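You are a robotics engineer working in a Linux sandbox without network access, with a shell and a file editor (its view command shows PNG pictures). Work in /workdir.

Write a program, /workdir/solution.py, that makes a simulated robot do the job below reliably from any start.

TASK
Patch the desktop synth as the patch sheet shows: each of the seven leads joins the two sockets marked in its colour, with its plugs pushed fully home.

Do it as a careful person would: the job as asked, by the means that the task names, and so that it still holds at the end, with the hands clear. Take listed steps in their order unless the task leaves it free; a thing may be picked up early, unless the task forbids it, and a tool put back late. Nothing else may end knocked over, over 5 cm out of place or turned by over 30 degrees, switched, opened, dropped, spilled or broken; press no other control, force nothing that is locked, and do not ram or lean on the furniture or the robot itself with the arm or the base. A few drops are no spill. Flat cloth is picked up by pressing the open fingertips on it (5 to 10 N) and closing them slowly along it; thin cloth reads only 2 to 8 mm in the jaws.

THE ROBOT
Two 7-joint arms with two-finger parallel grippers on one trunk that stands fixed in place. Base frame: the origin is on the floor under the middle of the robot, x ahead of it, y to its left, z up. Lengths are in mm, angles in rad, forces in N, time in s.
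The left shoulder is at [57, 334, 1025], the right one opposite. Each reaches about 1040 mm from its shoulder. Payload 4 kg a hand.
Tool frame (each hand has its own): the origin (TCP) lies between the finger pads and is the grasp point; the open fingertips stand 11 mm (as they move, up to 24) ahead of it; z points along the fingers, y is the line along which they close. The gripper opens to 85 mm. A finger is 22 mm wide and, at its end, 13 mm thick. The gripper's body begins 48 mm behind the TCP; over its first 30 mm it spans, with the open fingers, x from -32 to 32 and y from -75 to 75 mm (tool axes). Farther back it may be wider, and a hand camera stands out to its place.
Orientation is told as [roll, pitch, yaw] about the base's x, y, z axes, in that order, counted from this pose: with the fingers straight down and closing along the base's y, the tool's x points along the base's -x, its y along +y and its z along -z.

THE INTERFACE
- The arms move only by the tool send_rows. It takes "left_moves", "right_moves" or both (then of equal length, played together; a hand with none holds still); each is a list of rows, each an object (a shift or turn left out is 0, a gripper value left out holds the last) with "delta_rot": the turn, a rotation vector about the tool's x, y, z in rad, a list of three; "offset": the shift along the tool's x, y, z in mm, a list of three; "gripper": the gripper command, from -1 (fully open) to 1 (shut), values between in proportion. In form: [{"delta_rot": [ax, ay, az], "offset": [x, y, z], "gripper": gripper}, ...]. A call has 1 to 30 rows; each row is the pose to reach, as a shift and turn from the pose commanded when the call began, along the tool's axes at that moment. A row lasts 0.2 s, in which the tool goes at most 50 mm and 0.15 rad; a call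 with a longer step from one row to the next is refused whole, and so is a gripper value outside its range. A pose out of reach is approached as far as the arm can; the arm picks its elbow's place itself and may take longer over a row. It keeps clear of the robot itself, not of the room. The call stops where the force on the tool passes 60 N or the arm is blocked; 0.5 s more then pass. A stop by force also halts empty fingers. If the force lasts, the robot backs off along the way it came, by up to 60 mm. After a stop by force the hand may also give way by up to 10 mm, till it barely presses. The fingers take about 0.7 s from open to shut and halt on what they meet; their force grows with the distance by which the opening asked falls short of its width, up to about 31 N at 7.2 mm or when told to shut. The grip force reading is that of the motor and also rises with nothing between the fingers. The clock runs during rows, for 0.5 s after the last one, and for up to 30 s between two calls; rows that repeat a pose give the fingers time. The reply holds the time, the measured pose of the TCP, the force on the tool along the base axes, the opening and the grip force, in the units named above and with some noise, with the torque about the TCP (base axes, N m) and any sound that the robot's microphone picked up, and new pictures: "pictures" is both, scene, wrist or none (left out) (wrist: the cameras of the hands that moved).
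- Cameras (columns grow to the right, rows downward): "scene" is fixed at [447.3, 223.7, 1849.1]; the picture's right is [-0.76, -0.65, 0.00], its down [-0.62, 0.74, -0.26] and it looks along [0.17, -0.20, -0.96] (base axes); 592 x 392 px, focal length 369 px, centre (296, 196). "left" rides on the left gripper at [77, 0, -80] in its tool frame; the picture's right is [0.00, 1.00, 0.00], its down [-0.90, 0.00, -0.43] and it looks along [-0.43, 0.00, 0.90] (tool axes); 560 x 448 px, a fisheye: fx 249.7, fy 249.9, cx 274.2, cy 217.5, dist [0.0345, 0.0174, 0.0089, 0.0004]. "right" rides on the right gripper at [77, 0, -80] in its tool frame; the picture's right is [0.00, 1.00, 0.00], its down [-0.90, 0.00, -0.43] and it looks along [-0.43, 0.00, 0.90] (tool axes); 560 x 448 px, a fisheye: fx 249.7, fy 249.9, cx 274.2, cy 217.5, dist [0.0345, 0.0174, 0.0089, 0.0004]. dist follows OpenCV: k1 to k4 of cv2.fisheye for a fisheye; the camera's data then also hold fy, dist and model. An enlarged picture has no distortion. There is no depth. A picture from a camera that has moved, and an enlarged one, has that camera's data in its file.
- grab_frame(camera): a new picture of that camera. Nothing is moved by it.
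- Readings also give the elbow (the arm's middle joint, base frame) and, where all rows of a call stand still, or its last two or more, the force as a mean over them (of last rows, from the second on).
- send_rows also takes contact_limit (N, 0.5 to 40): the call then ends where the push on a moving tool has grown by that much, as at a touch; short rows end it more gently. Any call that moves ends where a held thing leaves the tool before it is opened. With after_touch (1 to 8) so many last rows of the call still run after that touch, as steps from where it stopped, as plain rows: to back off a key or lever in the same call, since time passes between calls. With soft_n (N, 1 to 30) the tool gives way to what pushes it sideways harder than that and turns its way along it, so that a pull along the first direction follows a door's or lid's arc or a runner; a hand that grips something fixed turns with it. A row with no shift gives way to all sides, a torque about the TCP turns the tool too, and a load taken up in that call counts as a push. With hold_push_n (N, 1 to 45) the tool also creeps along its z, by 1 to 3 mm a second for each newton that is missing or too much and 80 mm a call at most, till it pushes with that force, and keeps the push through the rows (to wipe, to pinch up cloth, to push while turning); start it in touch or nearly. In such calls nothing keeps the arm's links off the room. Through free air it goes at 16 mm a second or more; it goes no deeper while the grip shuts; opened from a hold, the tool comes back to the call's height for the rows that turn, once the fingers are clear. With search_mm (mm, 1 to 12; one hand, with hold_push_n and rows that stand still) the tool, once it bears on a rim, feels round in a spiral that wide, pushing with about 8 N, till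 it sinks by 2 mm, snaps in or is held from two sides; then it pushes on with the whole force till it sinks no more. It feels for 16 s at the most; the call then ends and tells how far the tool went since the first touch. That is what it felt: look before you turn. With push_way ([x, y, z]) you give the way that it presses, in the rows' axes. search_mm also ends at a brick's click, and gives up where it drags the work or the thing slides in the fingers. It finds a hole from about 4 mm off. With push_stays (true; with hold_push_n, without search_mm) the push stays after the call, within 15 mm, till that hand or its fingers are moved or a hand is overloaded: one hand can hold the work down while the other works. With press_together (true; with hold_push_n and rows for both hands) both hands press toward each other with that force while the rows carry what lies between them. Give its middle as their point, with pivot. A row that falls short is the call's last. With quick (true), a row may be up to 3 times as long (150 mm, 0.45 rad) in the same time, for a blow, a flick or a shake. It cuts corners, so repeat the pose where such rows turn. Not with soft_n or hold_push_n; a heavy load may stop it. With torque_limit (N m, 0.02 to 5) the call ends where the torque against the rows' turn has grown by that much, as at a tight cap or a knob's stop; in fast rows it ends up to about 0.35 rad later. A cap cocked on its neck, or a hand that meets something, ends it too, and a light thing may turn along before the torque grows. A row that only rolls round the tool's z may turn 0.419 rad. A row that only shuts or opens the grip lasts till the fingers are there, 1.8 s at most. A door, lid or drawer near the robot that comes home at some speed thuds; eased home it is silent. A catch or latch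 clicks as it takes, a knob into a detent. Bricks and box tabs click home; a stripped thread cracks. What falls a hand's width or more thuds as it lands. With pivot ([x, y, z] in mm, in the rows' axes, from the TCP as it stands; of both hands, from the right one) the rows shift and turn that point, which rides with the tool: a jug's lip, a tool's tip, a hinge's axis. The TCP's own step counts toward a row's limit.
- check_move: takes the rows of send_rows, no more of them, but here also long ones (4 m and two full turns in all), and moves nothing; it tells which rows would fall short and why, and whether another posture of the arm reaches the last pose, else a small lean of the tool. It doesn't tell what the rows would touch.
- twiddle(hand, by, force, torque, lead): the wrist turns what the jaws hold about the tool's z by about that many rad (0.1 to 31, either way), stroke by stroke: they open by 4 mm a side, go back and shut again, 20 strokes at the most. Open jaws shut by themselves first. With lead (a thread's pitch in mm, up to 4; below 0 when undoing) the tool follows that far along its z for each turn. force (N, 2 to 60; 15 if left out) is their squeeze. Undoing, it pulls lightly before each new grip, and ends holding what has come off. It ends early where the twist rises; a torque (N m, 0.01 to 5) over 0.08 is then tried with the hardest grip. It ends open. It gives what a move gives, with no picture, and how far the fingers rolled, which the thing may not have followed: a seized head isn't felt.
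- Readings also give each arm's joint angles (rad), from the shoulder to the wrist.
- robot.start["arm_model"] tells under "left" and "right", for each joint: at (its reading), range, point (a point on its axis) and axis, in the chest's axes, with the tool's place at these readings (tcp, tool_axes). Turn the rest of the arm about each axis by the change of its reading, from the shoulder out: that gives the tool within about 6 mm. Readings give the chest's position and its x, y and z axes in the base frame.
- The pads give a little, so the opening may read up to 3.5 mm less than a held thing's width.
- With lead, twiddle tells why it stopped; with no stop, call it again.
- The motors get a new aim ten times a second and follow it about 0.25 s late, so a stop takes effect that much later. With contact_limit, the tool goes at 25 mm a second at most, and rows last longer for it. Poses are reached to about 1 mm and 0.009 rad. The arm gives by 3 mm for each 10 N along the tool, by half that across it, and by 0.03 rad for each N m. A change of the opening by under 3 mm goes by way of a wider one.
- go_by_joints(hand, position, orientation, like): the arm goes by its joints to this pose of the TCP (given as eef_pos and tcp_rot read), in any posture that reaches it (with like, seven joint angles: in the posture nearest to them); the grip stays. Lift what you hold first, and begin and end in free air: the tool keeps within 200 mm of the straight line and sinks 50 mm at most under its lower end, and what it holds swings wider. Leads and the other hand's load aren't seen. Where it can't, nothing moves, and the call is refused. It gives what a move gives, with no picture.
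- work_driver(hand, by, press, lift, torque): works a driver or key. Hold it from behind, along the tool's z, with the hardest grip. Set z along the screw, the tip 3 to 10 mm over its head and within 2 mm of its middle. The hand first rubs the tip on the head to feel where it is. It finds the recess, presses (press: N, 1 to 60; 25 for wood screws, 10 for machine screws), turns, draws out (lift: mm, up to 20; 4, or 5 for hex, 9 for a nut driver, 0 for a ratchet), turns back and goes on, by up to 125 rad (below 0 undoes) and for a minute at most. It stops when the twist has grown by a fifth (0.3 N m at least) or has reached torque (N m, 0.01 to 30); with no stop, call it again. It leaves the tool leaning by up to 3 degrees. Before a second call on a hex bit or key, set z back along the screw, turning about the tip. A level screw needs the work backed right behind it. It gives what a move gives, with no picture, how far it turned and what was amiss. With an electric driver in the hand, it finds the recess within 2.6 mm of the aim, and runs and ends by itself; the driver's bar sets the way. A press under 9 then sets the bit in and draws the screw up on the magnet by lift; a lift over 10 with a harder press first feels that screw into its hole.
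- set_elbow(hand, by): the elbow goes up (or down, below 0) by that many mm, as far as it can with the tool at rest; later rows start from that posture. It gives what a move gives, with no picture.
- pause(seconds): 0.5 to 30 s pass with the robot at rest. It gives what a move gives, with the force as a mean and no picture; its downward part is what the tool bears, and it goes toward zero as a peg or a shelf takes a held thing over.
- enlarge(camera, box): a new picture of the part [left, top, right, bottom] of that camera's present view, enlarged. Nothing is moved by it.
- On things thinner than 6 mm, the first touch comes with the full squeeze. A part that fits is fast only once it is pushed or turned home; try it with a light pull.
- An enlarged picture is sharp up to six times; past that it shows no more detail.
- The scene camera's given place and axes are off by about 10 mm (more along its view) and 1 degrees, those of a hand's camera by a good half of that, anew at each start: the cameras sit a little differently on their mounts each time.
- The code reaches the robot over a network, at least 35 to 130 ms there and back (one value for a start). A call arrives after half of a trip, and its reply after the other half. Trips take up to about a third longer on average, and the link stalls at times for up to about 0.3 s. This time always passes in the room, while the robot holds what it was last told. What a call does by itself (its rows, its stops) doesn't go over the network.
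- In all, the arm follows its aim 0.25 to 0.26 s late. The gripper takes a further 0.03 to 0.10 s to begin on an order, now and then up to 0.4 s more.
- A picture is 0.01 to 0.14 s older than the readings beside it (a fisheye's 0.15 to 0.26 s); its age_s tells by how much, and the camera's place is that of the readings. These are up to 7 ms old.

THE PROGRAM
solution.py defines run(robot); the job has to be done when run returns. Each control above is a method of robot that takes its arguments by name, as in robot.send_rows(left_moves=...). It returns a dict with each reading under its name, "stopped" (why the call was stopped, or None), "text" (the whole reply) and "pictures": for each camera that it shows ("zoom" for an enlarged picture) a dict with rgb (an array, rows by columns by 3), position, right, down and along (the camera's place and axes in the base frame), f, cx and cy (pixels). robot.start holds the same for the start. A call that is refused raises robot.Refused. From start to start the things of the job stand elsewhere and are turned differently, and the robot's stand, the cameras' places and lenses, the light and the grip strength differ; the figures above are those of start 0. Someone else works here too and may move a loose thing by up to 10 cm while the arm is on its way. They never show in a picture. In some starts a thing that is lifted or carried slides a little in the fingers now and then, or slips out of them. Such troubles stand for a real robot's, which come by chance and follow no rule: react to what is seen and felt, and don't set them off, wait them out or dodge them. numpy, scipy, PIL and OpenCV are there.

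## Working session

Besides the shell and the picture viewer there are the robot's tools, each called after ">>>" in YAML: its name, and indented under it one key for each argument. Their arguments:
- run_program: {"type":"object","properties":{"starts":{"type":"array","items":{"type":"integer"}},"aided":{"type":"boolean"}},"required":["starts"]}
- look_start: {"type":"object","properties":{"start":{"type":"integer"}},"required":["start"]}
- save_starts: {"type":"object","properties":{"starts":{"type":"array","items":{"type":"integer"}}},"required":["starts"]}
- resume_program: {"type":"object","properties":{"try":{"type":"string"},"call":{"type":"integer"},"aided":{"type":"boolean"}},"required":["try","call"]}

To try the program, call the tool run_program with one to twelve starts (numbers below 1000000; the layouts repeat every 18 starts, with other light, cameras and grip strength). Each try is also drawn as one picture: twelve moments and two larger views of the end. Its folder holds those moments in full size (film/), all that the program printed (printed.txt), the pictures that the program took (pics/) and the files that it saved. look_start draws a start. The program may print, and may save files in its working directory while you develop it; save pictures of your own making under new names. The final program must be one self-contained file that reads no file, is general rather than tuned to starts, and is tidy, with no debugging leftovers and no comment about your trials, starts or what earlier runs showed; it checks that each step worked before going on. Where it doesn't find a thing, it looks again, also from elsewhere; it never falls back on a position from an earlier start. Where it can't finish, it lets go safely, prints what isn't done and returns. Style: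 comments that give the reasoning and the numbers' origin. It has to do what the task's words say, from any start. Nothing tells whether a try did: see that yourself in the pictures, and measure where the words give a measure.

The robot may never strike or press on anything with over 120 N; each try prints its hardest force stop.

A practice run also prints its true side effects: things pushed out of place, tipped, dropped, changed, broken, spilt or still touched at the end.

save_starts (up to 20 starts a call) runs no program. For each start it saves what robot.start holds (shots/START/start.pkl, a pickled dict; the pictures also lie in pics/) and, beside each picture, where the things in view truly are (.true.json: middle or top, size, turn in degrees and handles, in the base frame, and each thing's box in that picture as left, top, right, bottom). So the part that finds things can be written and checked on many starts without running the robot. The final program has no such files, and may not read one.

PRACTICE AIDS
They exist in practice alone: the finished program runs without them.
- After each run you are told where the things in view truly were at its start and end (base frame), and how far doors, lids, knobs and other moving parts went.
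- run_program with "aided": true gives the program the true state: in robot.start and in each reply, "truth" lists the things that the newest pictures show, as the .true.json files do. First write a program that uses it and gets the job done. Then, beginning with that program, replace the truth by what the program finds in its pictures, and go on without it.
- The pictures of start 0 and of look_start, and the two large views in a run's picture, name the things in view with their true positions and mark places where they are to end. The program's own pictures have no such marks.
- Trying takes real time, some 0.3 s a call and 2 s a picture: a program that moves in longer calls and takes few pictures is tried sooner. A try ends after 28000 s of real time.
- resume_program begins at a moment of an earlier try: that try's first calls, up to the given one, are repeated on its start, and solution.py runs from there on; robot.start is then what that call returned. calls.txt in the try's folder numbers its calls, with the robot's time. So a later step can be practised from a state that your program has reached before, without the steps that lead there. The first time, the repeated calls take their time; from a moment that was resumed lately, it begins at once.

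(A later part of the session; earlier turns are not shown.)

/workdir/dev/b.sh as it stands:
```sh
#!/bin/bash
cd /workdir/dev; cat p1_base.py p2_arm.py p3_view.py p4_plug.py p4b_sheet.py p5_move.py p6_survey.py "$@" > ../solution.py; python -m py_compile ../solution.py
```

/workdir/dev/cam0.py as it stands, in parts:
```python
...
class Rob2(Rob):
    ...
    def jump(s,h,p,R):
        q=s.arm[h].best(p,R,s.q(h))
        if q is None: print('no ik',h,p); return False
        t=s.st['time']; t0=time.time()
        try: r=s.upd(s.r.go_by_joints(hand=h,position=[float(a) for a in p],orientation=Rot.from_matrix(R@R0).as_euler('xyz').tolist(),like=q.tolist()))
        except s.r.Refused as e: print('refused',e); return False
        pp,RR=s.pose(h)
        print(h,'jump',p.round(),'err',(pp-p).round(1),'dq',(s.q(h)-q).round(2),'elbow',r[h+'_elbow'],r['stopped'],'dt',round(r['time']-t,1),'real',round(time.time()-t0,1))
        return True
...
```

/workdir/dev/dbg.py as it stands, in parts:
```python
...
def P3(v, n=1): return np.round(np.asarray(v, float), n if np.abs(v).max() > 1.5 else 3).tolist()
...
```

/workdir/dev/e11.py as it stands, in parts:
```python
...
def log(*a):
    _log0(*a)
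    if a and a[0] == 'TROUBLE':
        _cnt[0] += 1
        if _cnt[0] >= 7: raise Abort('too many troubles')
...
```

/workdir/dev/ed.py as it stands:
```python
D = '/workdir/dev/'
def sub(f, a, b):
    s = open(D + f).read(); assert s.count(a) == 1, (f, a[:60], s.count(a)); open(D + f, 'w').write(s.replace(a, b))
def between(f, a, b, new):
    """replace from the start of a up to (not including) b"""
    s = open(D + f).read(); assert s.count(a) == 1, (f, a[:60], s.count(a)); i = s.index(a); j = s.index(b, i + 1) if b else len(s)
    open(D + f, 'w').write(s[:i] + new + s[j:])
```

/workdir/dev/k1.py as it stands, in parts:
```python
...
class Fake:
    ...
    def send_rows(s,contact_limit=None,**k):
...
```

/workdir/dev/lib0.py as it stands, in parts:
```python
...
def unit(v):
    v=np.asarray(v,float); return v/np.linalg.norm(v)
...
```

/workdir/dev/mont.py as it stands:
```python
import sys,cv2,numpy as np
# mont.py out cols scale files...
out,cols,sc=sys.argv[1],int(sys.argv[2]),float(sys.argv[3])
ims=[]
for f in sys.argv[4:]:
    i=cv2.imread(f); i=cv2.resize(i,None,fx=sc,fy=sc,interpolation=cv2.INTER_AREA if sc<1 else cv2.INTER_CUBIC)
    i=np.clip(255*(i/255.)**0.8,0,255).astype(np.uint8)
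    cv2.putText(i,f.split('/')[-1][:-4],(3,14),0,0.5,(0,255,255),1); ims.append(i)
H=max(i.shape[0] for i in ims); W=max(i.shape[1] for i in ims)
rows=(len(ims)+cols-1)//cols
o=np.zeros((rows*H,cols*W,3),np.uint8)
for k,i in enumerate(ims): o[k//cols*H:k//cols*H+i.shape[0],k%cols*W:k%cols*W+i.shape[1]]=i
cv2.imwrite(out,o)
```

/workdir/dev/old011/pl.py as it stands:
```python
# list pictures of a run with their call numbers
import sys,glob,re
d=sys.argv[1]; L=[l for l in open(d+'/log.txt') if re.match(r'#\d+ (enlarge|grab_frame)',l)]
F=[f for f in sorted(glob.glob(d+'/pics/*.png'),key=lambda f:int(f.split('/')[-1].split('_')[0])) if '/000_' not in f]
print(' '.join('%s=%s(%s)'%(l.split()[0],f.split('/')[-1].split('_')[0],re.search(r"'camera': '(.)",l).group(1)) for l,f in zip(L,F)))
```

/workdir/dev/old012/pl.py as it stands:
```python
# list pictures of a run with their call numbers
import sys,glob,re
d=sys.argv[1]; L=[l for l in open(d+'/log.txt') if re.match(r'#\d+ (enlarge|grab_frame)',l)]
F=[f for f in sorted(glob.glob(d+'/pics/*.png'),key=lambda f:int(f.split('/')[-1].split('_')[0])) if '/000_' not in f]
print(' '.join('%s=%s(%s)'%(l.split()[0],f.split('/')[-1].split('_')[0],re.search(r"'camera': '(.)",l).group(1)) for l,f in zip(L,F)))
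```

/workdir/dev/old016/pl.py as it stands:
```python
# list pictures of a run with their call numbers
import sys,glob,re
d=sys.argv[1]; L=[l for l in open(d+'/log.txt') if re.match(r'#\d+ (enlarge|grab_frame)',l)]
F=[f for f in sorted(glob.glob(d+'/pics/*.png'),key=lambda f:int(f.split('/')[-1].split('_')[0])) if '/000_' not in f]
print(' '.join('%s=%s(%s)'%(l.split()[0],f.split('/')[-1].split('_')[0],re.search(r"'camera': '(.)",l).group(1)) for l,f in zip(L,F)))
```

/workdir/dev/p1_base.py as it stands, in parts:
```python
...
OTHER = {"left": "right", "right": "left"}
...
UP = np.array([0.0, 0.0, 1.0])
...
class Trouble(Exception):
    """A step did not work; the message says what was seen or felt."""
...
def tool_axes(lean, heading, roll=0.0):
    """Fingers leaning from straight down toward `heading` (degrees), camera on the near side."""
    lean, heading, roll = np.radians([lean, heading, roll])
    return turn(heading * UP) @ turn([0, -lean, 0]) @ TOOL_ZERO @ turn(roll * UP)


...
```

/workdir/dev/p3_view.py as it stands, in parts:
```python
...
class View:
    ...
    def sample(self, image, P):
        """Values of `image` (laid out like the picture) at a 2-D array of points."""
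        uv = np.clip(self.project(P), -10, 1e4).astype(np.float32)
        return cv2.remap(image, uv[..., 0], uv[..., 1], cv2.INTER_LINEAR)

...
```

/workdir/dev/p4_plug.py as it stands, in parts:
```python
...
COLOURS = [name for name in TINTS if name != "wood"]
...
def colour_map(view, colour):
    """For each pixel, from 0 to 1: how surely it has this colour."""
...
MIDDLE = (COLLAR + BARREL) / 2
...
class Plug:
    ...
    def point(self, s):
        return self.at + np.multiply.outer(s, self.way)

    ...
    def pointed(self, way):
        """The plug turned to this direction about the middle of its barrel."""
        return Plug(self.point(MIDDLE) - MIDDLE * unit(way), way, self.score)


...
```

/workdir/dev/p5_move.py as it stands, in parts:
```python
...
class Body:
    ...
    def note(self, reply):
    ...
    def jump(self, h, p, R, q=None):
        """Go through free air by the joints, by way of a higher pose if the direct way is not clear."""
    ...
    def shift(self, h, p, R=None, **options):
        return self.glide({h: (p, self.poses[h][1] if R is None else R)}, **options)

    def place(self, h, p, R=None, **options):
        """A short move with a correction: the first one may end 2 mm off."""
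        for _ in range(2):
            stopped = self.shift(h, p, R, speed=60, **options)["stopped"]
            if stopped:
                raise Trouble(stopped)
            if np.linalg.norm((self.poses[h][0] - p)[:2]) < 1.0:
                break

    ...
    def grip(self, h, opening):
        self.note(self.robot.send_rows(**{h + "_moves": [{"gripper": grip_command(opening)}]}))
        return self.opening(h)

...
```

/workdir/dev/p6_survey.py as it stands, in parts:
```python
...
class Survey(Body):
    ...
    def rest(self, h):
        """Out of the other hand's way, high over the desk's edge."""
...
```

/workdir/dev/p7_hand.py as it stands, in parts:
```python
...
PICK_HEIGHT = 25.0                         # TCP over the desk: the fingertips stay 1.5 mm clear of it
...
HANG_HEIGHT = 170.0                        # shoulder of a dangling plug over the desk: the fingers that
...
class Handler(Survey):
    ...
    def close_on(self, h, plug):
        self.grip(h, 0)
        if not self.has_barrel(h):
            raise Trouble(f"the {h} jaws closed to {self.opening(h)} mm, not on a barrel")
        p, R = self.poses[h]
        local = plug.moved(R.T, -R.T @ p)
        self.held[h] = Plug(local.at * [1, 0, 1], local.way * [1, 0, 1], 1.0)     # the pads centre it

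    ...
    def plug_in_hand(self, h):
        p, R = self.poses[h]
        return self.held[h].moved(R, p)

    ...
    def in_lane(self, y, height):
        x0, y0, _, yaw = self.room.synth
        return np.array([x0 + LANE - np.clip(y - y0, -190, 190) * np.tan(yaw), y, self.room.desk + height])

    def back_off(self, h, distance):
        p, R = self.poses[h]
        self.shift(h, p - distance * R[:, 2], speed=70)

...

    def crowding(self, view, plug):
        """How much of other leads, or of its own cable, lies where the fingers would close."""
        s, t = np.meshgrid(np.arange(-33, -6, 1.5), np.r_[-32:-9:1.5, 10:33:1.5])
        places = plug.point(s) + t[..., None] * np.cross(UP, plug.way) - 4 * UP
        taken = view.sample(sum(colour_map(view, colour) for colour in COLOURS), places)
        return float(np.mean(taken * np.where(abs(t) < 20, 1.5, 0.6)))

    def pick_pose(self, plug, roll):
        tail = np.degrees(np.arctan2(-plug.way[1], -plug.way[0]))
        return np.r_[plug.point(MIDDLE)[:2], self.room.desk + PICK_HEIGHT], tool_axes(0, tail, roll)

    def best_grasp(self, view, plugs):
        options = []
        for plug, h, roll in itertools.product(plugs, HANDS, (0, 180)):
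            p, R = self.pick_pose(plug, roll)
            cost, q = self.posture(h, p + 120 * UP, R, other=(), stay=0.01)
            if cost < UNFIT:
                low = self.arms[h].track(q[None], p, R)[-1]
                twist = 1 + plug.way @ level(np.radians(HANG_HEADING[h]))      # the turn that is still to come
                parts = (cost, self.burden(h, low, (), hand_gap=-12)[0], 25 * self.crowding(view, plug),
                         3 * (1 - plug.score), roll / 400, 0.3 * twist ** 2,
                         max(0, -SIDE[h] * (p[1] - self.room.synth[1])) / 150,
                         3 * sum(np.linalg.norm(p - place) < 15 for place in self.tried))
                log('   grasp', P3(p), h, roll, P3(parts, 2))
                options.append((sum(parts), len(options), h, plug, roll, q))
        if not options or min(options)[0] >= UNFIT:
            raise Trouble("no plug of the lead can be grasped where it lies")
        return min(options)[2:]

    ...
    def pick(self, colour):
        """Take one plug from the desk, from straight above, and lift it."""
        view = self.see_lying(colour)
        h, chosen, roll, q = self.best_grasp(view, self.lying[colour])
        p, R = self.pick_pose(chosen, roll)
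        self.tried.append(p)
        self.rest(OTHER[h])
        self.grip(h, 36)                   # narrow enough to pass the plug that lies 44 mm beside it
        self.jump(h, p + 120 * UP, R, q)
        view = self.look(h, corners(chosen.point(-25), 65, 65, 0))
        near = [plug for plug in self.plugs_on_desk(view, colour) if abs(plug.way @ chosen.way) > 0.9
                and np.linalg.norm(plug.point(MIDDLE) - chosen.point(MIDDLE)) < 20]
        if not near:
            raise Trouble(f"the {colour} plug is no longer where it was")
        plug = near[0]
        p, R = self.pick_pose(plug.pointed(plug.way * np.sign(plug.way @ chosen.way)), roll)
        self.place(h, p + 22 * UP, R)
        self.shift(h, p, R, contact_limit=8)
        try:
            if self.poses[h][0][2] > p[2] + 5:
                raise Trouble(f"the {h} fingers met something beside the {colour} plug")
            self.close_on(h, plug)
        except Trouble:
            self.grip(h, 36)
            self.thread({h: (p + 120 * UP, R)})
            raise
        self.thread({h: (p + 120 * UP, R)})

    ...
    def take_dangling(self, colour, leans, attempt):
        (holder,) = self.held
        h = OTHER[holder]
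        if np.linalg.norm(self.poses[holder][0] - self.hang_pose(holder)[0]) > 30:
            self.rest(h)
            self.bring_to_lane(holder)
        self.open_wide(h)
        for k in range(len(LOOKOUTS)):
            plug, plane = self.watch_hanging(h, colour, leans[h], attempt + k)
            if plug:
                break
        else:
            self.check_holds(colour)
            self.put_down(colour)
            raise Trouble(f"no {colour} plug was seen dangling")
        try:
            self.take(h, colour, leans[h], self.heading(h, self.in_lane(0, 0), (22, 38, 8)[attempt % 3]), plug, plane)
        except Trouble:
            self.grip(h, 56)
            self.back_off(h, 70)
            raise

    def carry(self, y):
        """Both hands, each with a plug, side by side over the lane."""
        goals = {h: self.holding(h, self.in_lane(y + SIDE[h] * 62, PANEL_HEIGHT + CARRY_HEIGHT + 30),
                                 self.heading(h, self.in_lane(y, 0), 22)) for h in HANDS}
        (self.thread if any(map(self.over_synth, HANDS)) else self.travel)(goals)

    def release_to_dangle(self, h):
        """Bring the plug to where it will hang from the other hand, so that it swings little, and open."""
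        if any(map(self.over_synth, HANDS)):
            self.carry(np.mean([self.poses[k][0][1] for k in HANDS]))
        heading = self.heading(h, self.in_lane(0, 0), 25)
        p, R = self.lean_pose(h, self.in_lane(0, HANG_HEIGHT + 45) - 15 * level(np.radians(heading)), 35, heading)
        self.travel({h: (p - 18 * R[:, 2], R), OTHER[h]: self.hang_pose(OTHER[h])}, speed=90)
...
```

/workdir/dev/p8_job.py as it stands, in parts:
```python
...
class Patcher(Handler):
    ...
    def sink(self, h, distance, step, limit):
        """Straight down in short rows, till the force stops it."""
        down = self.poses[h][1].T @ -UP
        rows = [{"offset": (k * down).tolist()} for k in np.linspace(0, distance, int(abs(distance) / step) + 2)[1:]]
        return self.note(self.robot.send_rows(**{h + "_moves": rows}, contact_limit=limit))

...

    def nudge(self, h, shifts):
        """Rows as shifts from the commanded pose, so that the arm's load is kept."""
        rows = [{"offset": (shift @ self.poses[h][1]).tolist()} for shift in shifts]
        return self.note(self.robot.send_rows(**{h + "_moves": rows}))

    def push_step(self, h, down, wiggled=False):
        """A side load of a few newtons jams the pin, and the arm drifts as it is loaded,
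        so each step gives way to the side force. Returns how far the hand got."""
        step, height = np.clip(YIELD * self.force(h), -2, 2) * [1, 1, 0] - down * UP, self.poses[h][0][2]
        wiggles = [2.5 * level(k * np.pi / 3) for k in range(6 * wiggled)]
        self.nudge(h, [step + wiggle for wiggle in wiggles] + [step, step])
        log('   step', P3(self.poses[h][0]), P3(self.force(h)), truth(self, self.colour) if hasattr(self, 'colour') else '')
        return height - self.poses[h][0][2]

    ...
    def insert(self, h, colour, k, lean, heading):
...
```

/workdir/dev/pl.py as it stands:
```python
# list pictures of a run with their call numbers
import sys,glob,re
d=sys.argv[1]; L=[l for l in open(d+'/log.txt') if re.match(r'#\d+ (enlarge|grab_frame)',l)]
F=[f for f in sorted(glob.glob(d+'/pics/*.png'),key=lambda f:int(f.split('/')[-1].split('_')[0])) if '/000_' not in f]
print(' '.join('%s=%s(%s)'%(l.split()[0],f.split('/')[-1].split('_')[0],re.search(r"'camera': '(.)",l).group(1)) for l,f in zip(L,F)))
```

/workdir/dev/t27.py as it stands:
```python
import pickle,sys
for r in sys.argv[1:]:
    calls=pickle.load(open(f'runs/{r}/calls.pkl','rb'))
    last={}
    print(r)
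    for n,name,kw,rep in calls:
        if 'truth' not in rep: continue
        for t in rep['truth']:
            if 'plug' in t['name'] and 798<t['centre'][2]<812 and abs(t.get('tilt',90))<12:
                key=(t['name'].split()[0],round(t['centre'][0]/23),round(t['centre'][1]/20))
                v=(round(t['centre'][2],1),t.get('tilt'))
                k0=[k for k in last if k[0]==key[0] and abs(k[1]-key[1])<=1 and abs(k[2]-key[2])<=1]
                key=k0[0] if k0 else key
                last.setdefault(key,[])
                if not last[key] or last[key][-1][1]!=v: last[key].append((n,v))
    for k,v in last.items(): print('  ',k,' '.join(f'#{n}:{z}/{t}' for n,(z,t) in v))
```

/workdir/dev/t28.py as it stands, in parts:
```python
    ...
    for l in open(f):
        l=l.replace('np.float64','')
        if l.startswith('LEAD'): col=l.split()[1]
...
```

View /workdir/v/a.png

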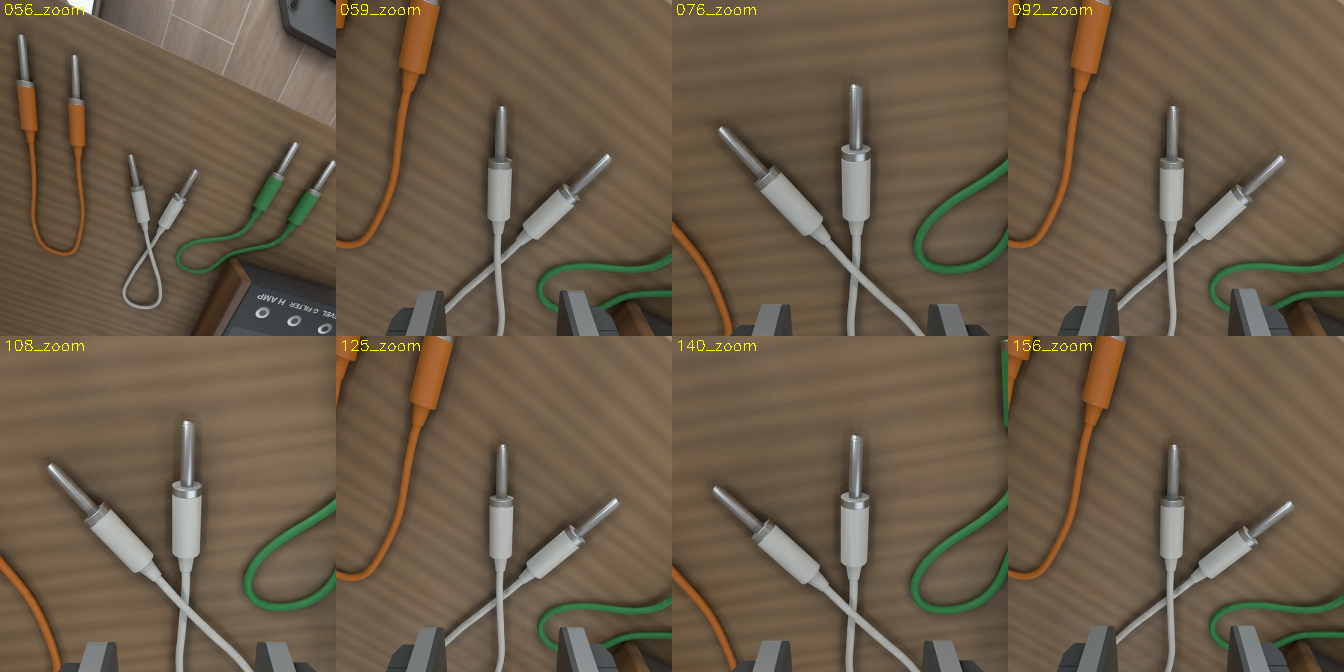

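```bash
cd /workdir; awk '/^LEAD yellow/{f=1} f' runs/018_start193/log.txt | sed 's/ q\[[^]]*\] e\[[^]]*\]//g; s/np.float64//g; s/send_rows/rows/; s/go_by_joints/joints/' | grep -E "stopped|TROUBLE|TAKEN|STRETCH|hanging|in hand|moved|stereo|pushed|LEAD|SNAG" | sed -E 's/\), \(.*\)\] T/)..] T/' | cut -c1-210 | head -70; python dev/pl.py runs/018_start193 | tr '\n' ' ' | cut -c200-2500
```

```text
LEAD yellow {'left': 1, 'right': 11} t 89.1
  hanging left [] T[586, -88, 1138]/60 T[575, -51, 1035]/13
  hanging left [([579.5, -44.5, 1057.5], [-0.083, 0.099, -0.992], 0.84, 0.72)..] T[586, -88, 1138]/60 T[575, -51, 1035]/13
  hanging left [([578.6, -48.6, 1050.5], [-0.106, -0.206, -0.973], 1.0, 0.88)..] T[586, -88, 1138]/60 T[575, -51, 1035]/13
  hanging left [([578.4, -47.8, 1051.8], [-0.098, -0.199, -0.975], 1.0, 0.95)..] T[586, -88, 1138]/60 T[575, -51, 1035]/13
  stereo 0.6
  hanging left [([577.3, -57.2, 1051.8], [-0.111, -0.237, -0.965], 1.0, 1.0)..] T[586, -88, 1138]/60 T[574, -55, 1032]/13
  hanging left [([577.1, -55.1, 1051.4], [-0.111, -0.198, -0.974], 1.0, 1.0)..] T[586, -88, 1138]/60 T[575, -57, 1034]/14
  moved [2.5, -5.4, -0.2] bow 6
TAKEN high 116
STRETCH 3 [-2.2, -1.4, -0.2] [-0.1, -0.9, 2.0] [0.8, 0.8, -2.1] 
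  hanging right [([602.2, 26.0, 977.0], [-0.128, -0.047, -0.991], 0.99, 1.0)] T[598, 24, 961]/8 T[592, 77, 1104]/23
  hanging right [([602.1, 27.1, 976.2], [-0.129, -0.057, -0.99], 1.0, 1.0)] T[598, 24, 961]/8 T[592, 77, 1104]/23
  hanging right [([601.0, 23.6, 975.0], [-0.14, -0.071, -0.988], 1.0, 0.77)..] T[598, 24, 961]/8 T[592, 77, 1104]/23
  stereo -0.0
  hanging right [([602.2, 24.9, 978.1], [-0.133, -0.057, -0.99], 0.98, 0.97)..] T[598, 24, 961]/8 T[592, 77, 1104]/23
  moved [-2.0, 0.1, 0.2] bow -7
TAKEN high 42
STRETCH 3 [-1.6, -0.8, 0.3] [-0.4, -0.2, 1.2] [-0.4, -0.3, -1.7] 
  in hand left [18.6, -0.0, 40.5] 40 -> [([0.783, -0.069, -0.022], 0.53)..] T[721, -168, 913]/3 T[748, -54, 914]/2
TROUBLE yellow the yellow plug has slid in the left jaws t 195.5
  hanging left [([606.1, -65.2, 928.3], [-0.205, 0.071, -0.976], 0.79, 0.4)..] T[588, -83, 1112]/28 T[601, -42, 938]/36
  hanging left [([602.0, -30.0, 958.6], [-0.093, -0.228, -0.969], 0.93, 0.5)..] T[588, -83, 1112]/28 T[595, -33, 939]/33
  hanging left [([602.9, -37.1, 957.6], [-0.116, -0.064, -0.991], 0.9, 0.5)..] T[588, -83, 1112]/28 T[597, -37, 938]/34
  hanging left [([596.8, -24.6, 953.3], [-0.029, -0.564, -0.825], 0.91, 0.83)..] T[588, -83, 1112]/28 T[597, -37, 938]/34
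  hanging left [([597.1, -25.6, 952.8], [-0.03, -0.566, -0.824], 0.91, 0.84)..] T[588, -83, 1112]/28 T[597, -37, 938]/34
  stereo 13.7
TROUBLE yellow two pictures of the dangling yellow plug disagree t 226.9
  hanging left [([601.0, -27.1, 962.6], [-0.159, -0.022, -0.987], 0.94, 0.57)..] T[588, -83, 1112]/28 T[597, -38, 938]/34
  hanging left [([600.8, -31.3, 958.7], [-0.14, -0.09, -0.986], 0.94, 0.67)..] T[588, -83, 1112]/28 T[597, -38, 938]/34
  hanging left [([600.3, -29.2, 950.5], [-0.045, -0.553, -0.832], 1.0, 0.91)..] T[588, -83, 1112]/28 T[597, -38, 938]/34
  hanging left [([600.0, -29.0, 950.8], [-0.044, -0.555, -0.831], 1.0, 0.94)..] T[588, -83, 1112]/28 T[597, -38, 938]/34
  stereo -1.3
  hanging left [([600.4, -30.8, 952.6], [-0.048, -0.55, -0.834], 1.0, 0.92)..] T[588, -83, 1112]/28 T[597, -38, 938]/34
  moved [0.567, -1.177, 1.163] bow 12
TAKEN high 18
  in hand left [15.0, -0.0, 38.1] 35 -> [([3.2, -0.0, -0.6], 0.52)..] T[725, -167, 915]/3 T[738, -52, 914]/3
  pushed left yellow 0 [-1.7, 1.0, 18.2] snap True pitch 35 heading -39
  in hand right [18.0, 0.0, 38.6] 38 -> [([1.248, -0.007, -0.97], 0.74)..] T[700, -131, 914]/3 T[737, -48, 803]/1
  pushed right yellow 0 [-0.1, 0.3, 13.5] snap True pitch 38 heading 39
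LEAD green {'left': 10, 'right': 3} t 319.0
#183 rows t=334.5 {'contact_limit': 8} | r [585.7, -303.0, 772.8] F[0.1, -0.2, -0.1] w36.2 stopped in row 1 (right hand): the force on the tool changed by as much as was asked; the commanded pose now lies on th
TROUBLE green the right fingers met something beside the green plug t 340.2
  hanging left [([643.8, -56.5, 937.9], [0.212, 0.263, -0.941], 0.99, 0.74)..] T[642, -34, 943]/20 T[585, -86, 1137]/60
  hanging left [([639.7, -36.4, 960.9], [0.206, 0.161, -0.965], 1.0, 0.84)..] T[642, -34, 943]/20 T[585, -86, 1137]/60
  hanging left [([638.5, -40.7, 959.2], [0.207, 0.293, -0.933], 1.0, 1.0)..] T[642, -34, 943]/20 T[585, -86, 1137]/60
  stereo 4.0
  hanging left [([638.0, -50.0, 959.1], [0.214, 0.363, -0.907], 1.0, 0.89)..] T[645, -47, 943]/19 T[585, -86, 1137]/60
  hanging left [([639.2, -51.4, 959.9], [0.213, 0.358, -0.909], 1.0, 0.91)..] T[644, -45, 944]/20 T[585, -86, 1137]/60
  moved [4.8, -3.1, 2.6] bow -12
TAKEN high 26
  hanging right [([637.6, 71.2, 959.3], [-0.316, -0.101, -0.943], 0.91, 0.55)..] T[588, 84, 1110]/21 T[624, 47, 948]/18
  hanging right [([637.1, 66.4, 959.8], [-0.279, 0.097, -0.956], 1.0, 0.64)..] T[588, 84, 1110]/21 T[629, 60, 947]/21
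  hanging right [([634.6, 60.1, 958.1], [-0.192, 0.294, -0.936], 1.0, 0.88)..] T[588, 84, 1110]/21 T[629, 61, 947]/21
  hanging right [([634.8, 58.8, 961.2], [-0.198, 0.291, -0.936], 1.0, 0.94)..] T[588, 84, 1110]/21 T[629, 61, 947]/21
  stereo 2.2
  hanging right [([634.5, 61.8, 963.4], [-0.213, 0.247, -0.945], 0.96, 0.88)..] T[588, 84, 1110]/21 T[629, 61, 947]/21
  hanging right [([635.1, 61.1, 963.4], [-0.212, 0.25, -0.945], 0.9, 0.88)..] T[588, 84, 1110]/21 T[629, 61, 947]/21
  moved [-1.8, 0.5, 3.2] bow 12
TAKEN high 29
  in hand left [12.2, 0.0, 38.1] 38 -> [([0.959, -0.02, -1.012], 0.54)..] T[693, -93, 911]/4 T[677, -213, 913]/1
#240 rows t=432.9 {'contact_limit': 7} | l [681.6, -76.9, 861.6] F[0.8, 0.6, 0.7] w13.6 stopped in row 8 (left hand): the force on the tool changed by as much as was asked; the commanded pose now lies on the ro
#244 rows t=437.2 {'contact_limit': 7} | l [678.0, -76.7, 861.7] F[-1.0, 0.1, 0.9] w13.6 stopped in row 7 (left hand): the force on the tool changed by as much as was asked; the commanded pose now lies on the r
  pushed left green 0 [-1.5, -1.3, 21.8] snap True pitch 38 heading -39
  in hand right [19.5, 0.0, 30.9] 43 -> [([0.656, 0.058, -0.782], 0.64)..] T[694, -91, 803]/1 T[742, -132, 912]/0
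  pushed right green 0 [0.0, -0.4, 13.9] snap True pitch 43 heading 46
056(r) #44=059(r) #47=062(r) #58=077(l) #59=078(l) #62=081(l) #64=083(l) #65=084(l) #67=087(l) #69=089(l) #71=091(l) #73=094(l) #74=095(r) #76=097(l) #77=098(r) #83=106(r) #85=108(r) #86=109(r) #88=111(r) #90=114(r) #92=116(l) #93=117(r) #95=119(l) #96=120(r) #99=124(l) #107=133(l) #109=135(l) #111=138(l) #112=139(l) #114=141(l) #116=143(l) #123=151(l) #125=153(l) #126=154(l) #128=156(l) #130=158(l) #133=162(l) #137=167(l) #157=189(r) #176=210(r) #178=212(r) #181=215(r) #189=224(r) #191=226(r) #194=229(r) #205=241(l) #207=243(l) #208=244(l) #210=247(l) #212=249(l) #214=251(l) #221=258(r) #223=261(r) #225=263(r) #226=264(r) #228=266(r) #230=268(r) #232=270(r) #236=275(l) #266=307(r) 
```

```bash
cd /workdir; P=runs/018_start193/pics; python dev/mont.py v/a.png 4 0.7 $P/056_*.png $P/083_*.png $P/084_*.png $P/098_*.png $P/109_*.png $P/124_*.png $P/139_*.png $P/215_*.png
```

```text
(no output)
```

View /workdir/v/a.png

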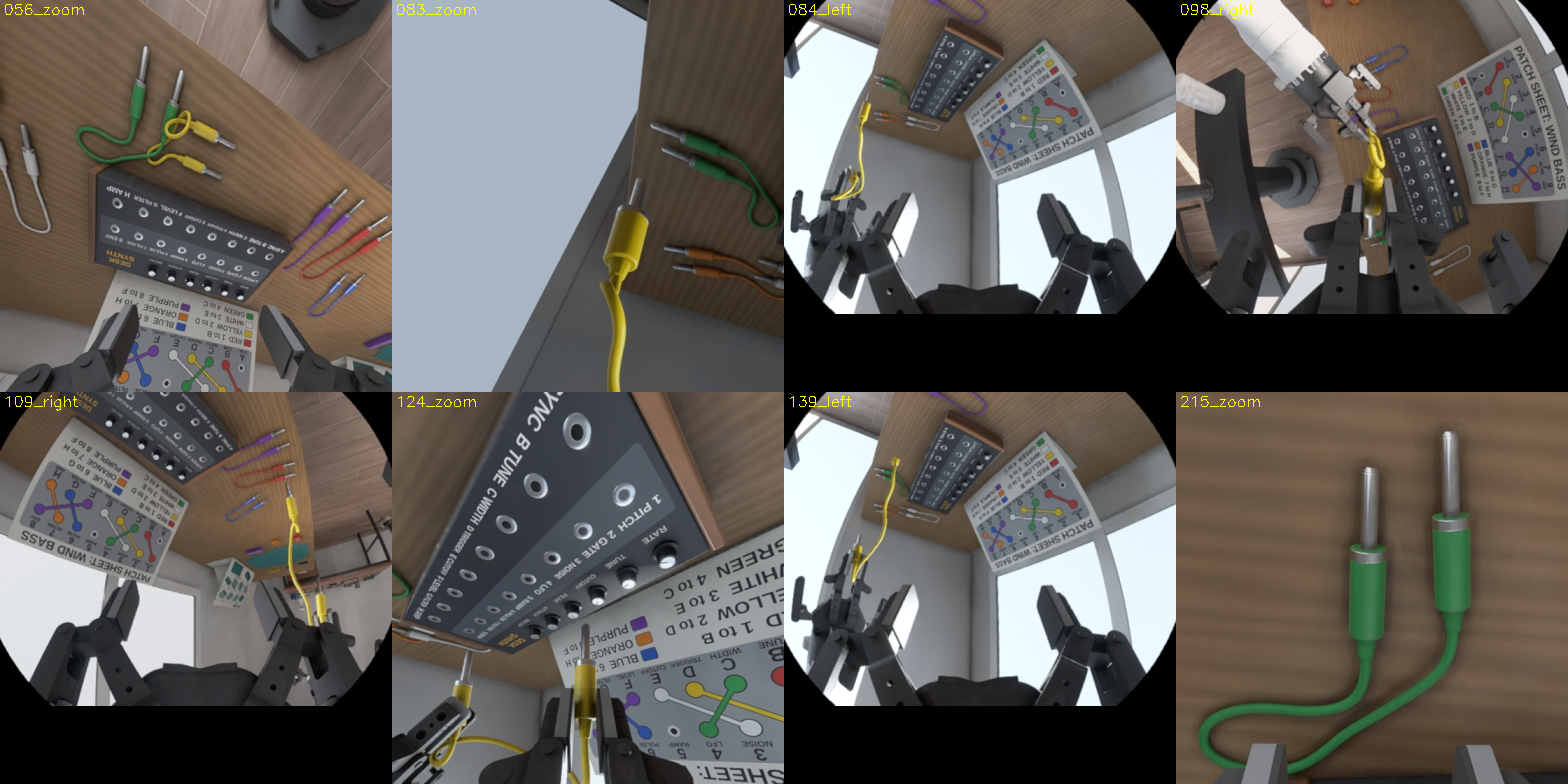

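```bash
cd /workdir; grep -E "in hand" runs/018_start193/log.txt | sed 's/np.float64//g' | cut -c1-230; sed -n '/^LEAD green/,$p' runs/018_start193/log.txt | grep -E "entered|rings" | cut -c1-200; grep -hE "^   step|pushed" runs/018_start183/log.txt | cut -c1-140;  python dev/t27.py 018_start183 018_start188 018_start193; grep -h "in hand" runs/016_*/log.txt | sed 's/np.float64//g' | python -c "
import sys,re,ast
n=0
for l in sys.stdin:
    f=ast.literal_eval(l[l.index('-> ')+3:l.index(')]')+2]); n+=1
    if f[1][1]>f[0][1]+0.1 or f[0][1]<0.5: print(l[:200].rstrip())
print(n)"
```

```text
  in hand left [18.6, -0.0, 40.5] 40 -> [([0.783, -0.069, -0.022], 0.53), ([3.5, -11.9, -0.3], 0.82)] T[721, -168, 913]/3 T[748, -54, 914]/2
  in hand left [15.0, -0.0, 38.1] 35 -> [([3.2, -0.0, -0.6], 0.52), ([0.5, -4.0, -0.5], 0.74)] T[725, -167, 915]/3 T[738, -52, 914]/3
  in hand right [18.0, 0.0, 38.6] 38 -> [([1.248, -0.007, -0.97], 0.74), ([2.0, -5.1, -0.8], 0.74)] T[700, -131, 914]/3 T[737, -48, 803]/1
  in hand left [12.2, 0.0, 38.1] 38 -> [([0.959, -0.02, -1.012], 0.54), ([2.7, -4.8, -0.8], 0.92)] T[693, -93, 911]/4 T[677, -213, 913]/1
  in hand right [19.5, 0.0, 30.9] 43 -> [([0.656, 0.058, -0.782], 0.64), ([0.593, 1.032, -0.827], 0.7)] T[694, -91, 803]/1 T[742, -132, 912]/0
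  rings [[-0.849, -0.499], [-1.061, -0.155], [-1.273, 0.074], [-1.442, 0.39], [-1.25, -0.588], [-1.28, -0.42], [-1.324, -0.17], [-1.477, 0.603]] [0.965, 0.882, 0.0]
  entered -1 0 [0.7, 2.6, 28.4] [0.8, 0.6, 0.7]
  entered -4 0 [-3.3, 2.7, 28.3] [-1.0, 0.1, 0.9]
  entered 2.5 0 [1.7, -1.9, 18.9] [-1.7, -0.7, 4.8]
  rings [[0.047, -0.104], [0.025, -0.056], [-0.046, 0.024], [-0.132, 0.236], [0.15, -0.27], [0.054, -0.044]] [0.985, 0.996, 0.766, 0.0]
  entered -1 0 [1.1, 2.3, 19.9] [2.3, 3.1, 1.3]
   step [720.8, 13.6, 850.8] [1.3, -0.9, 2.3] T[714, -112, 916]/1 T[730, 6, 816]/1
   step [721.1, 13.9, 850.0] [-1.8, 0.3, 5.8] T[713, -112, 916]/1 T[730, 6, 815]/1
   step [720.9, 14.1, 849.0] [-2.8, -0.3, 9.7] T[713, -112, 916]/1 T[730, 6, 814]/1
   step [720.5, 13.9, 848.2] [-1.8, 1.6, 11.4] T[713, -112, 916]/1 T[729, 6, 813]/1
   step [720.3, 13.8, 842.6] [-0.6, -2.1, 9.8] T[713, -112, 916]/1 T[729, 6, 808]/1
   step [720.3, 13.7, 838.7] [-1.3, 1.1, 9.8] T[713, -112, 916]/1 T[729, 6, 804]/1
   step [720.2, 13.6, 838.0] [0.4, 1.2, 10.4] T[713, -112, 916]/1 T[729, 6, 803]/1
   step [720.1, 13.8, 837.9] [-0.4, 1.4, 13.6] T[713, -112, 916]/1 T[729, 6, 803]/1
  pushed left white 0.5 [-0.4, 1.4, 13.6] snap True pitch 41 heading -41
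   step [678.9, -84.1, 850.3] [-0.2, 0.9, 2.6] T[687, -76, 820]/1 T[729, 6, 803]/0
   step [679.1, -83.8, 846.4] [0.5, -1.0, 3.6] T[687, -76, 816]/1 T[729, 6, 803]/0
   step [679.3, -83.2, 844.7] [-0.9, 0.2, 7.5] T[687, -76, 814]/0 T[729, 6, 803]/0
   step [679.5, -83.5, 843.7] [-2.3, -1.1, 11.6] T[687, -76, 813]/0 T[729, 6, 803]/0
   step [678.9, -83.5, 838.8] [0.9, 0.6, 8.0] T[687, -76, 808]/0 T[729, 6, 803]/0
   step [679.1, -83.4, 834.8] [-0.2, 1.5, 9.0] T[687, -76, 804]/0 T[729, 6, 803]/0
   step [679.2, -83.4, 833.5] [-1.1, 0.1, 10.2] T[687, -76, 803]/0 T[729, 6, 803]/0
   step [679.2, -83.3, 833.5] [-3.0, -0.9, 13.7] T[687, -76, 803]/0 T[729, 6, 803]/0
  pushed right white 0 [-3.0, -0.9, 13.7] snap True pitch 38 heading 45
018_start183
   ('white', 32, 0) #174:808.0/1 #175:804.0/1 #176:803.0/1 #179:803.0/0
   ('white', 30, -4) #193:808.0/0 #194:804.0/0 #195:803.0/0
018_start188
   ('white', 31, 1) #88:810.0/1 #89:806.0/1 #90:803.0/1 #164:803.0/0
   ('white', 29, -3) #106:809.0/0 #107:804.0/0 #108:803.0/0 #189:803.0/1
   ('green', 29, 1) #165:808.0/1 #166:804.0/1 #167:803.0/1 #184:803.0/0
   ('green', 31, -1) #183:808.0/2 #184:804.0/1 #185:803.0/1
018_start193
   ('yellow', 32, -2) #146:808.0/2 #147:806.0/2 #148:803.0/1 #158:803.0/0
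   ('yellow', 30, -7) #167:806.0/1 #168:803.0/2 #169:803.0/1 #241:803.0/0 #271:803.0/1
   ('green', 30, -4) #255:809.0/2 #256:804.0/2 #257:803.0/2 #261:803.0/1 #281:803.0/0
   ('green', 32, -6) #274:810.0/1 #275:807.0/1 #276:803.0/1 #281:803.0/0
  in hand right [19.8, -0.0, 34.1] 40 -> [([-0.221, -0.072, -0.195], 0.54), ([1.4, -3.7, -0.3], 0.79)] T[658, 130, 912]/1 T[674, 16, 914]/0
  in hand left [18.5, 0.0, 38.2] 38 -> [([-0.056, -0.059, -0.662], 0.58), ([0.5, -4.7, -0.4], 0.89)] T[717, 94, 913]/1 T[672, 16, 803]/0
  in hand right [17.3, 0.0, 38.6] 39 -> [([-0.104, 0.082, -0.327], 0.63), ([-0.6, 2.8, -0.4], 0.83)] T[671, -27, 915]/0 T[659, 92, 911]/0
  in hand right [17.5, 0.0, 37.2] 38 -> [([2.3, -0.0, -0.3], 0.66), ([3.0, -4.0, -0.3], 0.84)] T[718, 18, 913]/1 T[703, 135, 915]/1
  in hand left [16.5, -0.0, 38.9] 38 -> [([-0.851, 0.015, -0.21], 0.33), ([-3.4, -1.9, -0.3], 0.75)] T[718, 18, 803]/0 T[671, 58, 917]/1
  in hand left [16.8, -0.0, 38.1] 38 -> [([-0.243, -0.026, 0.081], 0.69), ([-0.11, -0.857, 0.105], 0.82)]
  in hand right [16.2, 0.0, 36.6] 38 -> [([0.93, -0.091, -0.498], 0.54), ([3.4, -4.0, -0.4], 0.83)] T[670, 97, 913]/1 T[652, 214, 908]/1
  in hand left [15.4, -0.0, 38.8] 40 -> [([-0.981, -0.046, -0.316], 0.66), ([0.9, -5.1, 0.0], 0.86)]
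  in hand right [17.0, -0.0, 40.5] 38 -> [([-2.0, -0.1, -0.2], 0.64), ([-1.0, -1.9, -0.4], 0.96)]
  in hand left [16.1, -0.0, 37.9] 38 -> [([-0.895, -0.057, -0.485], 0.53), ([-0.1, -4.8, -0.5], 0.72)] T[730, 104, 915]/1 T[678, 27, 803]/1
  in hand left [18.8, -0.0, 36.5] 38 -> [([-0.244, -0.02, -0.3], 0.62), ([0.332, -1.187, -0.288], 0.76)] T[706, -172, 913]/2 T[718, -54, 913]/1
  in hand left [18.7, -0.0, 36.3] 38 -> [([-0.048, -0.02, -0.178], 0.44), ([0.766, -1.107, -0.203], 0.51)]
  in hand right [15.8, 0.0, 37.0] 38 -> [([-0.655, -0.092, 0.153], 0.6), ([1.8, -5.1, 0.4], 0.89)] T[683, 108, 914]/3 T[667, 227, 913]/1
  in hand right [13.8, -0.0, 40.0] 38 -> [([-0.878, -0.036, 0.504], 0.68), ([0.2, -1.8, 0.5], 0.83)]
  in hand left [18.8, -0.0, 35.4] 43 -> [([-1.5, -0.1, 0.3], 0.51), ([0.9, -4.9, -0.2], 0.74)] T[736, 151, 912]/1 T[690, 71, 803]/0
  in hand left [14.9, -0.0, 41.8] 40 -> [([-2.8, 0.1, 0.4], 0.42), ([-3.5, 3.1, 0.7], 0.63)]
  in hand left [17.8, -0.0, 36.9] 38 -> [([-0.589, -0.085, -0.064], 0.61), ([-0.0, -3.0, -0.1], 0.85)] T[686, 151, 803]/1 T[726, 195, 913]/0
  in hand right [18.6, 0.0, 41.3] 43 -> [([0.452, -0.062, 0.617], 0.72), ([1.4, -2.6, 0.5], 0.84)]
  in hand left [17.9, -0.0, 35.6] 38 -> [([0.881, -0.049, 0.245], 0.46), ([1.7, -5.6, 0.3], 0.93)] T[728, 44, 913]/1 T[685, -36, 803]/1
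  in hand left [22.4, -0.0, 32.9] 48 -> [([-0.539, -0.149, 0.31], 0.72), ([-0.4, -1.6, 0.3], 0.84)] T[667, -113, 910]/2 T[683, 6, 913]/0
  in hand right [16.6, 0.0, 37.0] 38 -> [([1.096, -0.074, -0.679], 0.49), ([3.7, -5.5, -0.4], 0.93)] T[683, 44, 913]/2 T[663, 162, 913]/1
  in hand right [17.2, 0.0, 35.8] 38 -> [([0.796, -0.091, -0.592], 0.6), ([1.4, -4.9, -0.7], 0.83)] T[691, -155, 917]/2 T[735, -113, 804]/1
  in hand right [16.3, 0.0, 35.8] 38 -> [([1.262, -0.071, -1.122], 0.85), ([2.0, -1.7, -1.1], 0.98)]
  in hand right [17.2, 0.0, 36.9] 38 -> [([2.2, -0.1, -1.3], 0.81), ([3.2, -1.9, -1.3], 1.0)] T[660, 144, 912]/1 T[646, 263, 914]/2
  in hand left [18.3, -0.0, 37.1] 39 -> [([0.901, -0.073, 1.334], 0.56), ([2.3, -2.0, 1.3], 0.75)] T[678, -103, 914]/1 T[695, 16, 911]/1
  in hand right [16.0, -0.0, 38.3] 38 -> [([-0.352, -0.089, -0.554], 0.57), ([1.2, -3.1, -0.3], 0.79)]
  in hand left [16.8, -0.0, 38.2] 38 -> [([-2.4, -0.1, 1.6], 0.6), ([-1.0, -3.3, 1.6], 0.77)] T[719, -223, 914]/1 T[734, -106, 913]/2
  in hand left [16.4, -0.0, 38.4] 38 -> [([-0.325, -0.075, 1.358], 0.63), ([0.9, -2.8, 1.4], 0.9)]
  in hand right [18.0, 0.0, 36.1] 38 -> [([0.831, -0.071, 1.284], 0.77), ([2.0, -2.1, 1.2], 0.97)] T[711, 19, 912]/1 T[697, 135, 916]/1
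  in hand left [18.3, -0.0, 36.6] 39 -> [([-1.7, -0.1, 0.2], 0.6), ([-0.6, -2.3, 0.1], 0.91)] T[696, -180, 915]/1 T[709, -63, 914]/1
  in hand right [17.5, 0.0, 38.3] 38 -> [([-0.745, -0.073, 1.29], 0.72), ([0.8, -2.9, 1.2], 0.92)] T[662, -102, 912]/1 T[710, -62, 803]/0
  in hand right [17.6, 0.0, 36.2] 38 -> [([-0.181, -0.044, 0.682], 0.49), ([-0.133, -0.588, 0.918], 0.7)]
  in hand left [18.8, -0.0, 37.5] 40 -> [([-3.0, -0.1, -0.1], 0.38), ([-1.5, -3.6, 0.1], 0.69)]
  in hand right [17.6, 0.0, 36.5] 38 -> [([1.196, -0.019, 0.132], 0.45), ([1.9, -3.7, -0.1], 0.63)] T[670, -67, 912]/1 T[712, 13, 804]/1
  in hand left [17.1, -0.0, 37.1] 38 -> [([0.566, -0.015, 0.332], 0.54), ([0.8, -1.8, 0.5], 0.69)] T[702, -225, 912]/1 T[718, -106, 912]/1
110
```

```bash
cd /workdir; cat > /tmp/e.py <<'E'
import sys; sys.path.insert(0,'/workdir/dev')
from ed import *
f='p7_hand.py'
between(f,'''    def crowding(self, view, plug):''','''    def best_grasp(''','''    def landing(self, view, plug):
        """(cost, opening, TCP) of the way to set the fingers, 22 by 13 mm at their ends, down beside a plug
        so that the least of other plugs and cables lies under or between them."""
        aside, taken = np.cross(UP, plug.way), sum(colour_map(view, colour) for colour in COLOURS)
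        s, t = np.meshgrid(np.arange(-12, 12.5), np.arange(-32, 32.5))
        options = []
        for along in (0, 5, -5, 10):
            there = view.sample(taken, plug.point(MIDDLE + along + s) + t[..., None] * aside - 2 * UP)
            for left, right in itertools.product((18, 14, 11), repeat=2):      # from the axis to each pad
                swept = (abs(t) > 9) & (t < left + 14.5) & (t > -right - 14.5)
                cost = there[swept].sum() / 40 + abs(along) / 100 + ((18 - left) ** 2 + (18 - right) ** 2) / 400
                spot = plug.point(MIDDLE + along) + (left - right) / 2 * aside
                options.append((cost, left + right, np.r_[spot[:2], self.room.desk + PICK_HEIGHT]))
        return min(options, key=lambda option: option[0])

    def pick_axes(self, plug, roll):
        return tool_axes(0, np.degrees(np.arctan2(-plug.way[1], -plug.way[0])), roll)

''')
sub(f,'''            p, R = self.pick_pose(plug, roll)
            cost, q =''','''            (crowding, _, p), R = self.landing(view, plug), self.pick_axes(plug, roll)
            cost, q =''')
sub(f,'''25 * self.crowding(view, plug),''','''crowding,''')
sub(f,'''h, plug, roll, q))''','''h, plug, p, roll, q))''')
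sub(f,'''        h, chosen, roll, q = self.best_grasp(view, self.lying[colour])
        p, R = self.pick_pose(chosen, roll)
        self.tried.append(p)
        self.rest(OTHER[h])
        self.grip(h, 36)                   # narrow enough to pass the plug that lies 44 mm beside it
        self.jump(h, p + 120 * UP, R, q)
''','''        h, chosen, p, roll, q = self.best_grasp(view, self.lying[colour])
        self.tried.append(p)
        self.rest(OTHER[h])
        self.grip(h, 40)
        self.jump(h, p + 120 * UP, self.pick_axes(chosen, roll), q)
''')
sub(f,'''        plug = near[0]
        p, R = self.pick_pose(plug.pointed(plug.way * np.sign(plug.way @ chosen.way)), roll)
        self.place(h, p + 22 * UP, R)
        self.shift(h, p, R, contact_limit=8)
        try:
            if self.poses[h][0][2] > p[2] + 5:
                raise Trouble(f"the {h} fingers met something beside the {colour} plug")
            self.close_on(h, plug)
        except Trouble:
            self.grip(h, 36)
''','''        plug = near[0].pointed(near[0].way * np.sign(near[0].way @ chosen.way))
        (_, opening, p), R = self.landing(view, plug), self.pick_axes(plug, roll)
        log('  landing', opening, P3(p - plug.point(MIDDLE)), round(float(_), 2))
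        self.grip(h, opening)
        self.place(h, p + 22 * UP, R)
        self.shift(h, p, R, contact_limit=8)
        try:
            if self.poses[h][0][2] > p[2] + 5:
                self.nudge(h, [-3 * UP])   # the opening fingers then draw aside what they stand on
                raise Trouble(f"the {h} fingers met something beside the {colour} plug")
            self.close_on(h, plug)
        except Trouble:
            self.grip(h, 48)
''')
sub(f,'''            self.back_off(h, 70)
            raise

''','''            self.back_off(h, 70)
            raise
        self.straighten(h)

    def straighten(self, h):
        """A plug that hung high is drawn down to its usual place: that undoes a loop in its cable."""
        way = self.in_lane(0, HANG_HEIGHT + 10) - self.plug_in_hand(h).at
        goal = self.poses[h][0] + way
        for limit in (6, 10, 14):          # a weak grip slides from 20 N on
            if way[2] > -35 or not self.shift(h, goal, contact_limit=limit)["stopped"]:
                break
            log('STRETCH', limit, P3(self.poses[h][0] - goal))
            self.shift(h, self.poses[h][0] - 15 * unit(way))

''')
f='p8_job.py'
between(f,'''    def nudge(self, h, shifts):''','''    def push_step(''','')
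sub('p5_move.py','''    def place(self''','''    def nudge(self, h, shifts):
        """Rows as shifts from the commanded pose, so that the arm's load is kept."""
        rows = [{"offset": (shift @ self.poses[h][1]).tolist()} for shift in shifts]
        return self.note(self.robot.send_rows(**{h + "_moves": rows}))

    def place(self''')
E
python /tmp/e.py; grep -n "pick_pose\|crowding" dev/p*.py dev/k1.py | grep -v "p7_job\|p7_old"; cat > dev/t29.py <<'E'
import sys,json,cv2,numpy as np
sys.path.insert(0,'/workdir'); import solution as S
def load(f):
    j=json.load(open(f+'.json')); j['rgb']=cv2.imread(f+'.png')[...,::-1]; return j
print(json.load(open('runs/018_start183/pics/059_zoom.json')))
E
sed -n 1,30p dev/t26.py
```

```text
dev/p7_hand.py:109:            (crowding, _, p), R = self.landing(view, plug), self.pick_axes(plug, roll)
dev/p7_hand.py:114:                parts = (cost, self.burden(h, low, (), hand_gap=-12)[0], crowding,
dev/k1.py:50:    def crowding(s,v,p): return 0
# replay the synth checks of runs offline
import sys,re,ast,glob,json,os; sys.path.insert(0,'/workdir'); os.chdir('/tmp')
import solution as S
from solution import *
from PIL import Image
S.log=lambda *a: print('   ',*a)
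def load(f):
    d=json.load(open(f[:-4]+'.json')); d['rgb']=np.array(Image.open(f).convert('RGB')); return d
for run in sys.argv[1:]:
    d='/workdir/runs/'+run; L=open(d+'/log.txt').read().split('\n')
    F=[f for f in sorted(glob.glob(d+'/pics/*.png'),key=lambda f:int(f.split('/')[-1].split('_')[0])) if '/000_' not in f]
    mounts=ast.literal_eval([l for l in L if l.startswith('mounts')][0][7:]); M={}
    for h,(e,c) in zip(HANDS,mounts): M[h]=Mount(); M[h].error=np.array(e); M[h].cast=np.array(c)
    synth=np.array(ast.literal_eval(re.search(r'\[.*?\]',[l for l in L if l.startswith('synth')][0]).group(0)))
    b=Survey.__new__(Survey); b.room=Room(); b.seated={}; n=-1; print(run); first=True
    for l in L:
        m=re.match(r"#\d+ (enlarge|grab_frame).*'camera': '(\w+)",l)
        if m:
            n+=1; h=m.group(2)
            if first:
                first=False; v=View(load(F[n]),Mount()); r=find_sockets(v,795,(560,900,-460,340),ROUGH_SCALES,{}); print('  first',round(float(r[0]),2),(r[1]-synth).round(2))
        if l.startswith('LEAD'): colour=l.split()[1]; socks=ast.literal_eval(re.search(r'\{.*\}',l).group(0))
        if l.startswith('  pushed'): b.seated[socks[l.split()[1]]]=colour
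        if l.startswith('  synth check') or (l.startswith('  rings') and os.environ.get('HOVER')):
            if l.startswith('  rings'): continue
            for shift in ([0,0,0,0],[10,40,0,0],[-20,-43,0,.05]):
                b.room.synth=synth+shift; b.look=lambda h,p: View(load(F[n]),M[h]); S.log=lambda *a: None
                b.follow_synth(h); print('  ',len(b.seated),(b.room.synth-synth).round(2)[[0,1,3]],end='')
            print('  |',l[14:32])
            if '130' in run: break
```

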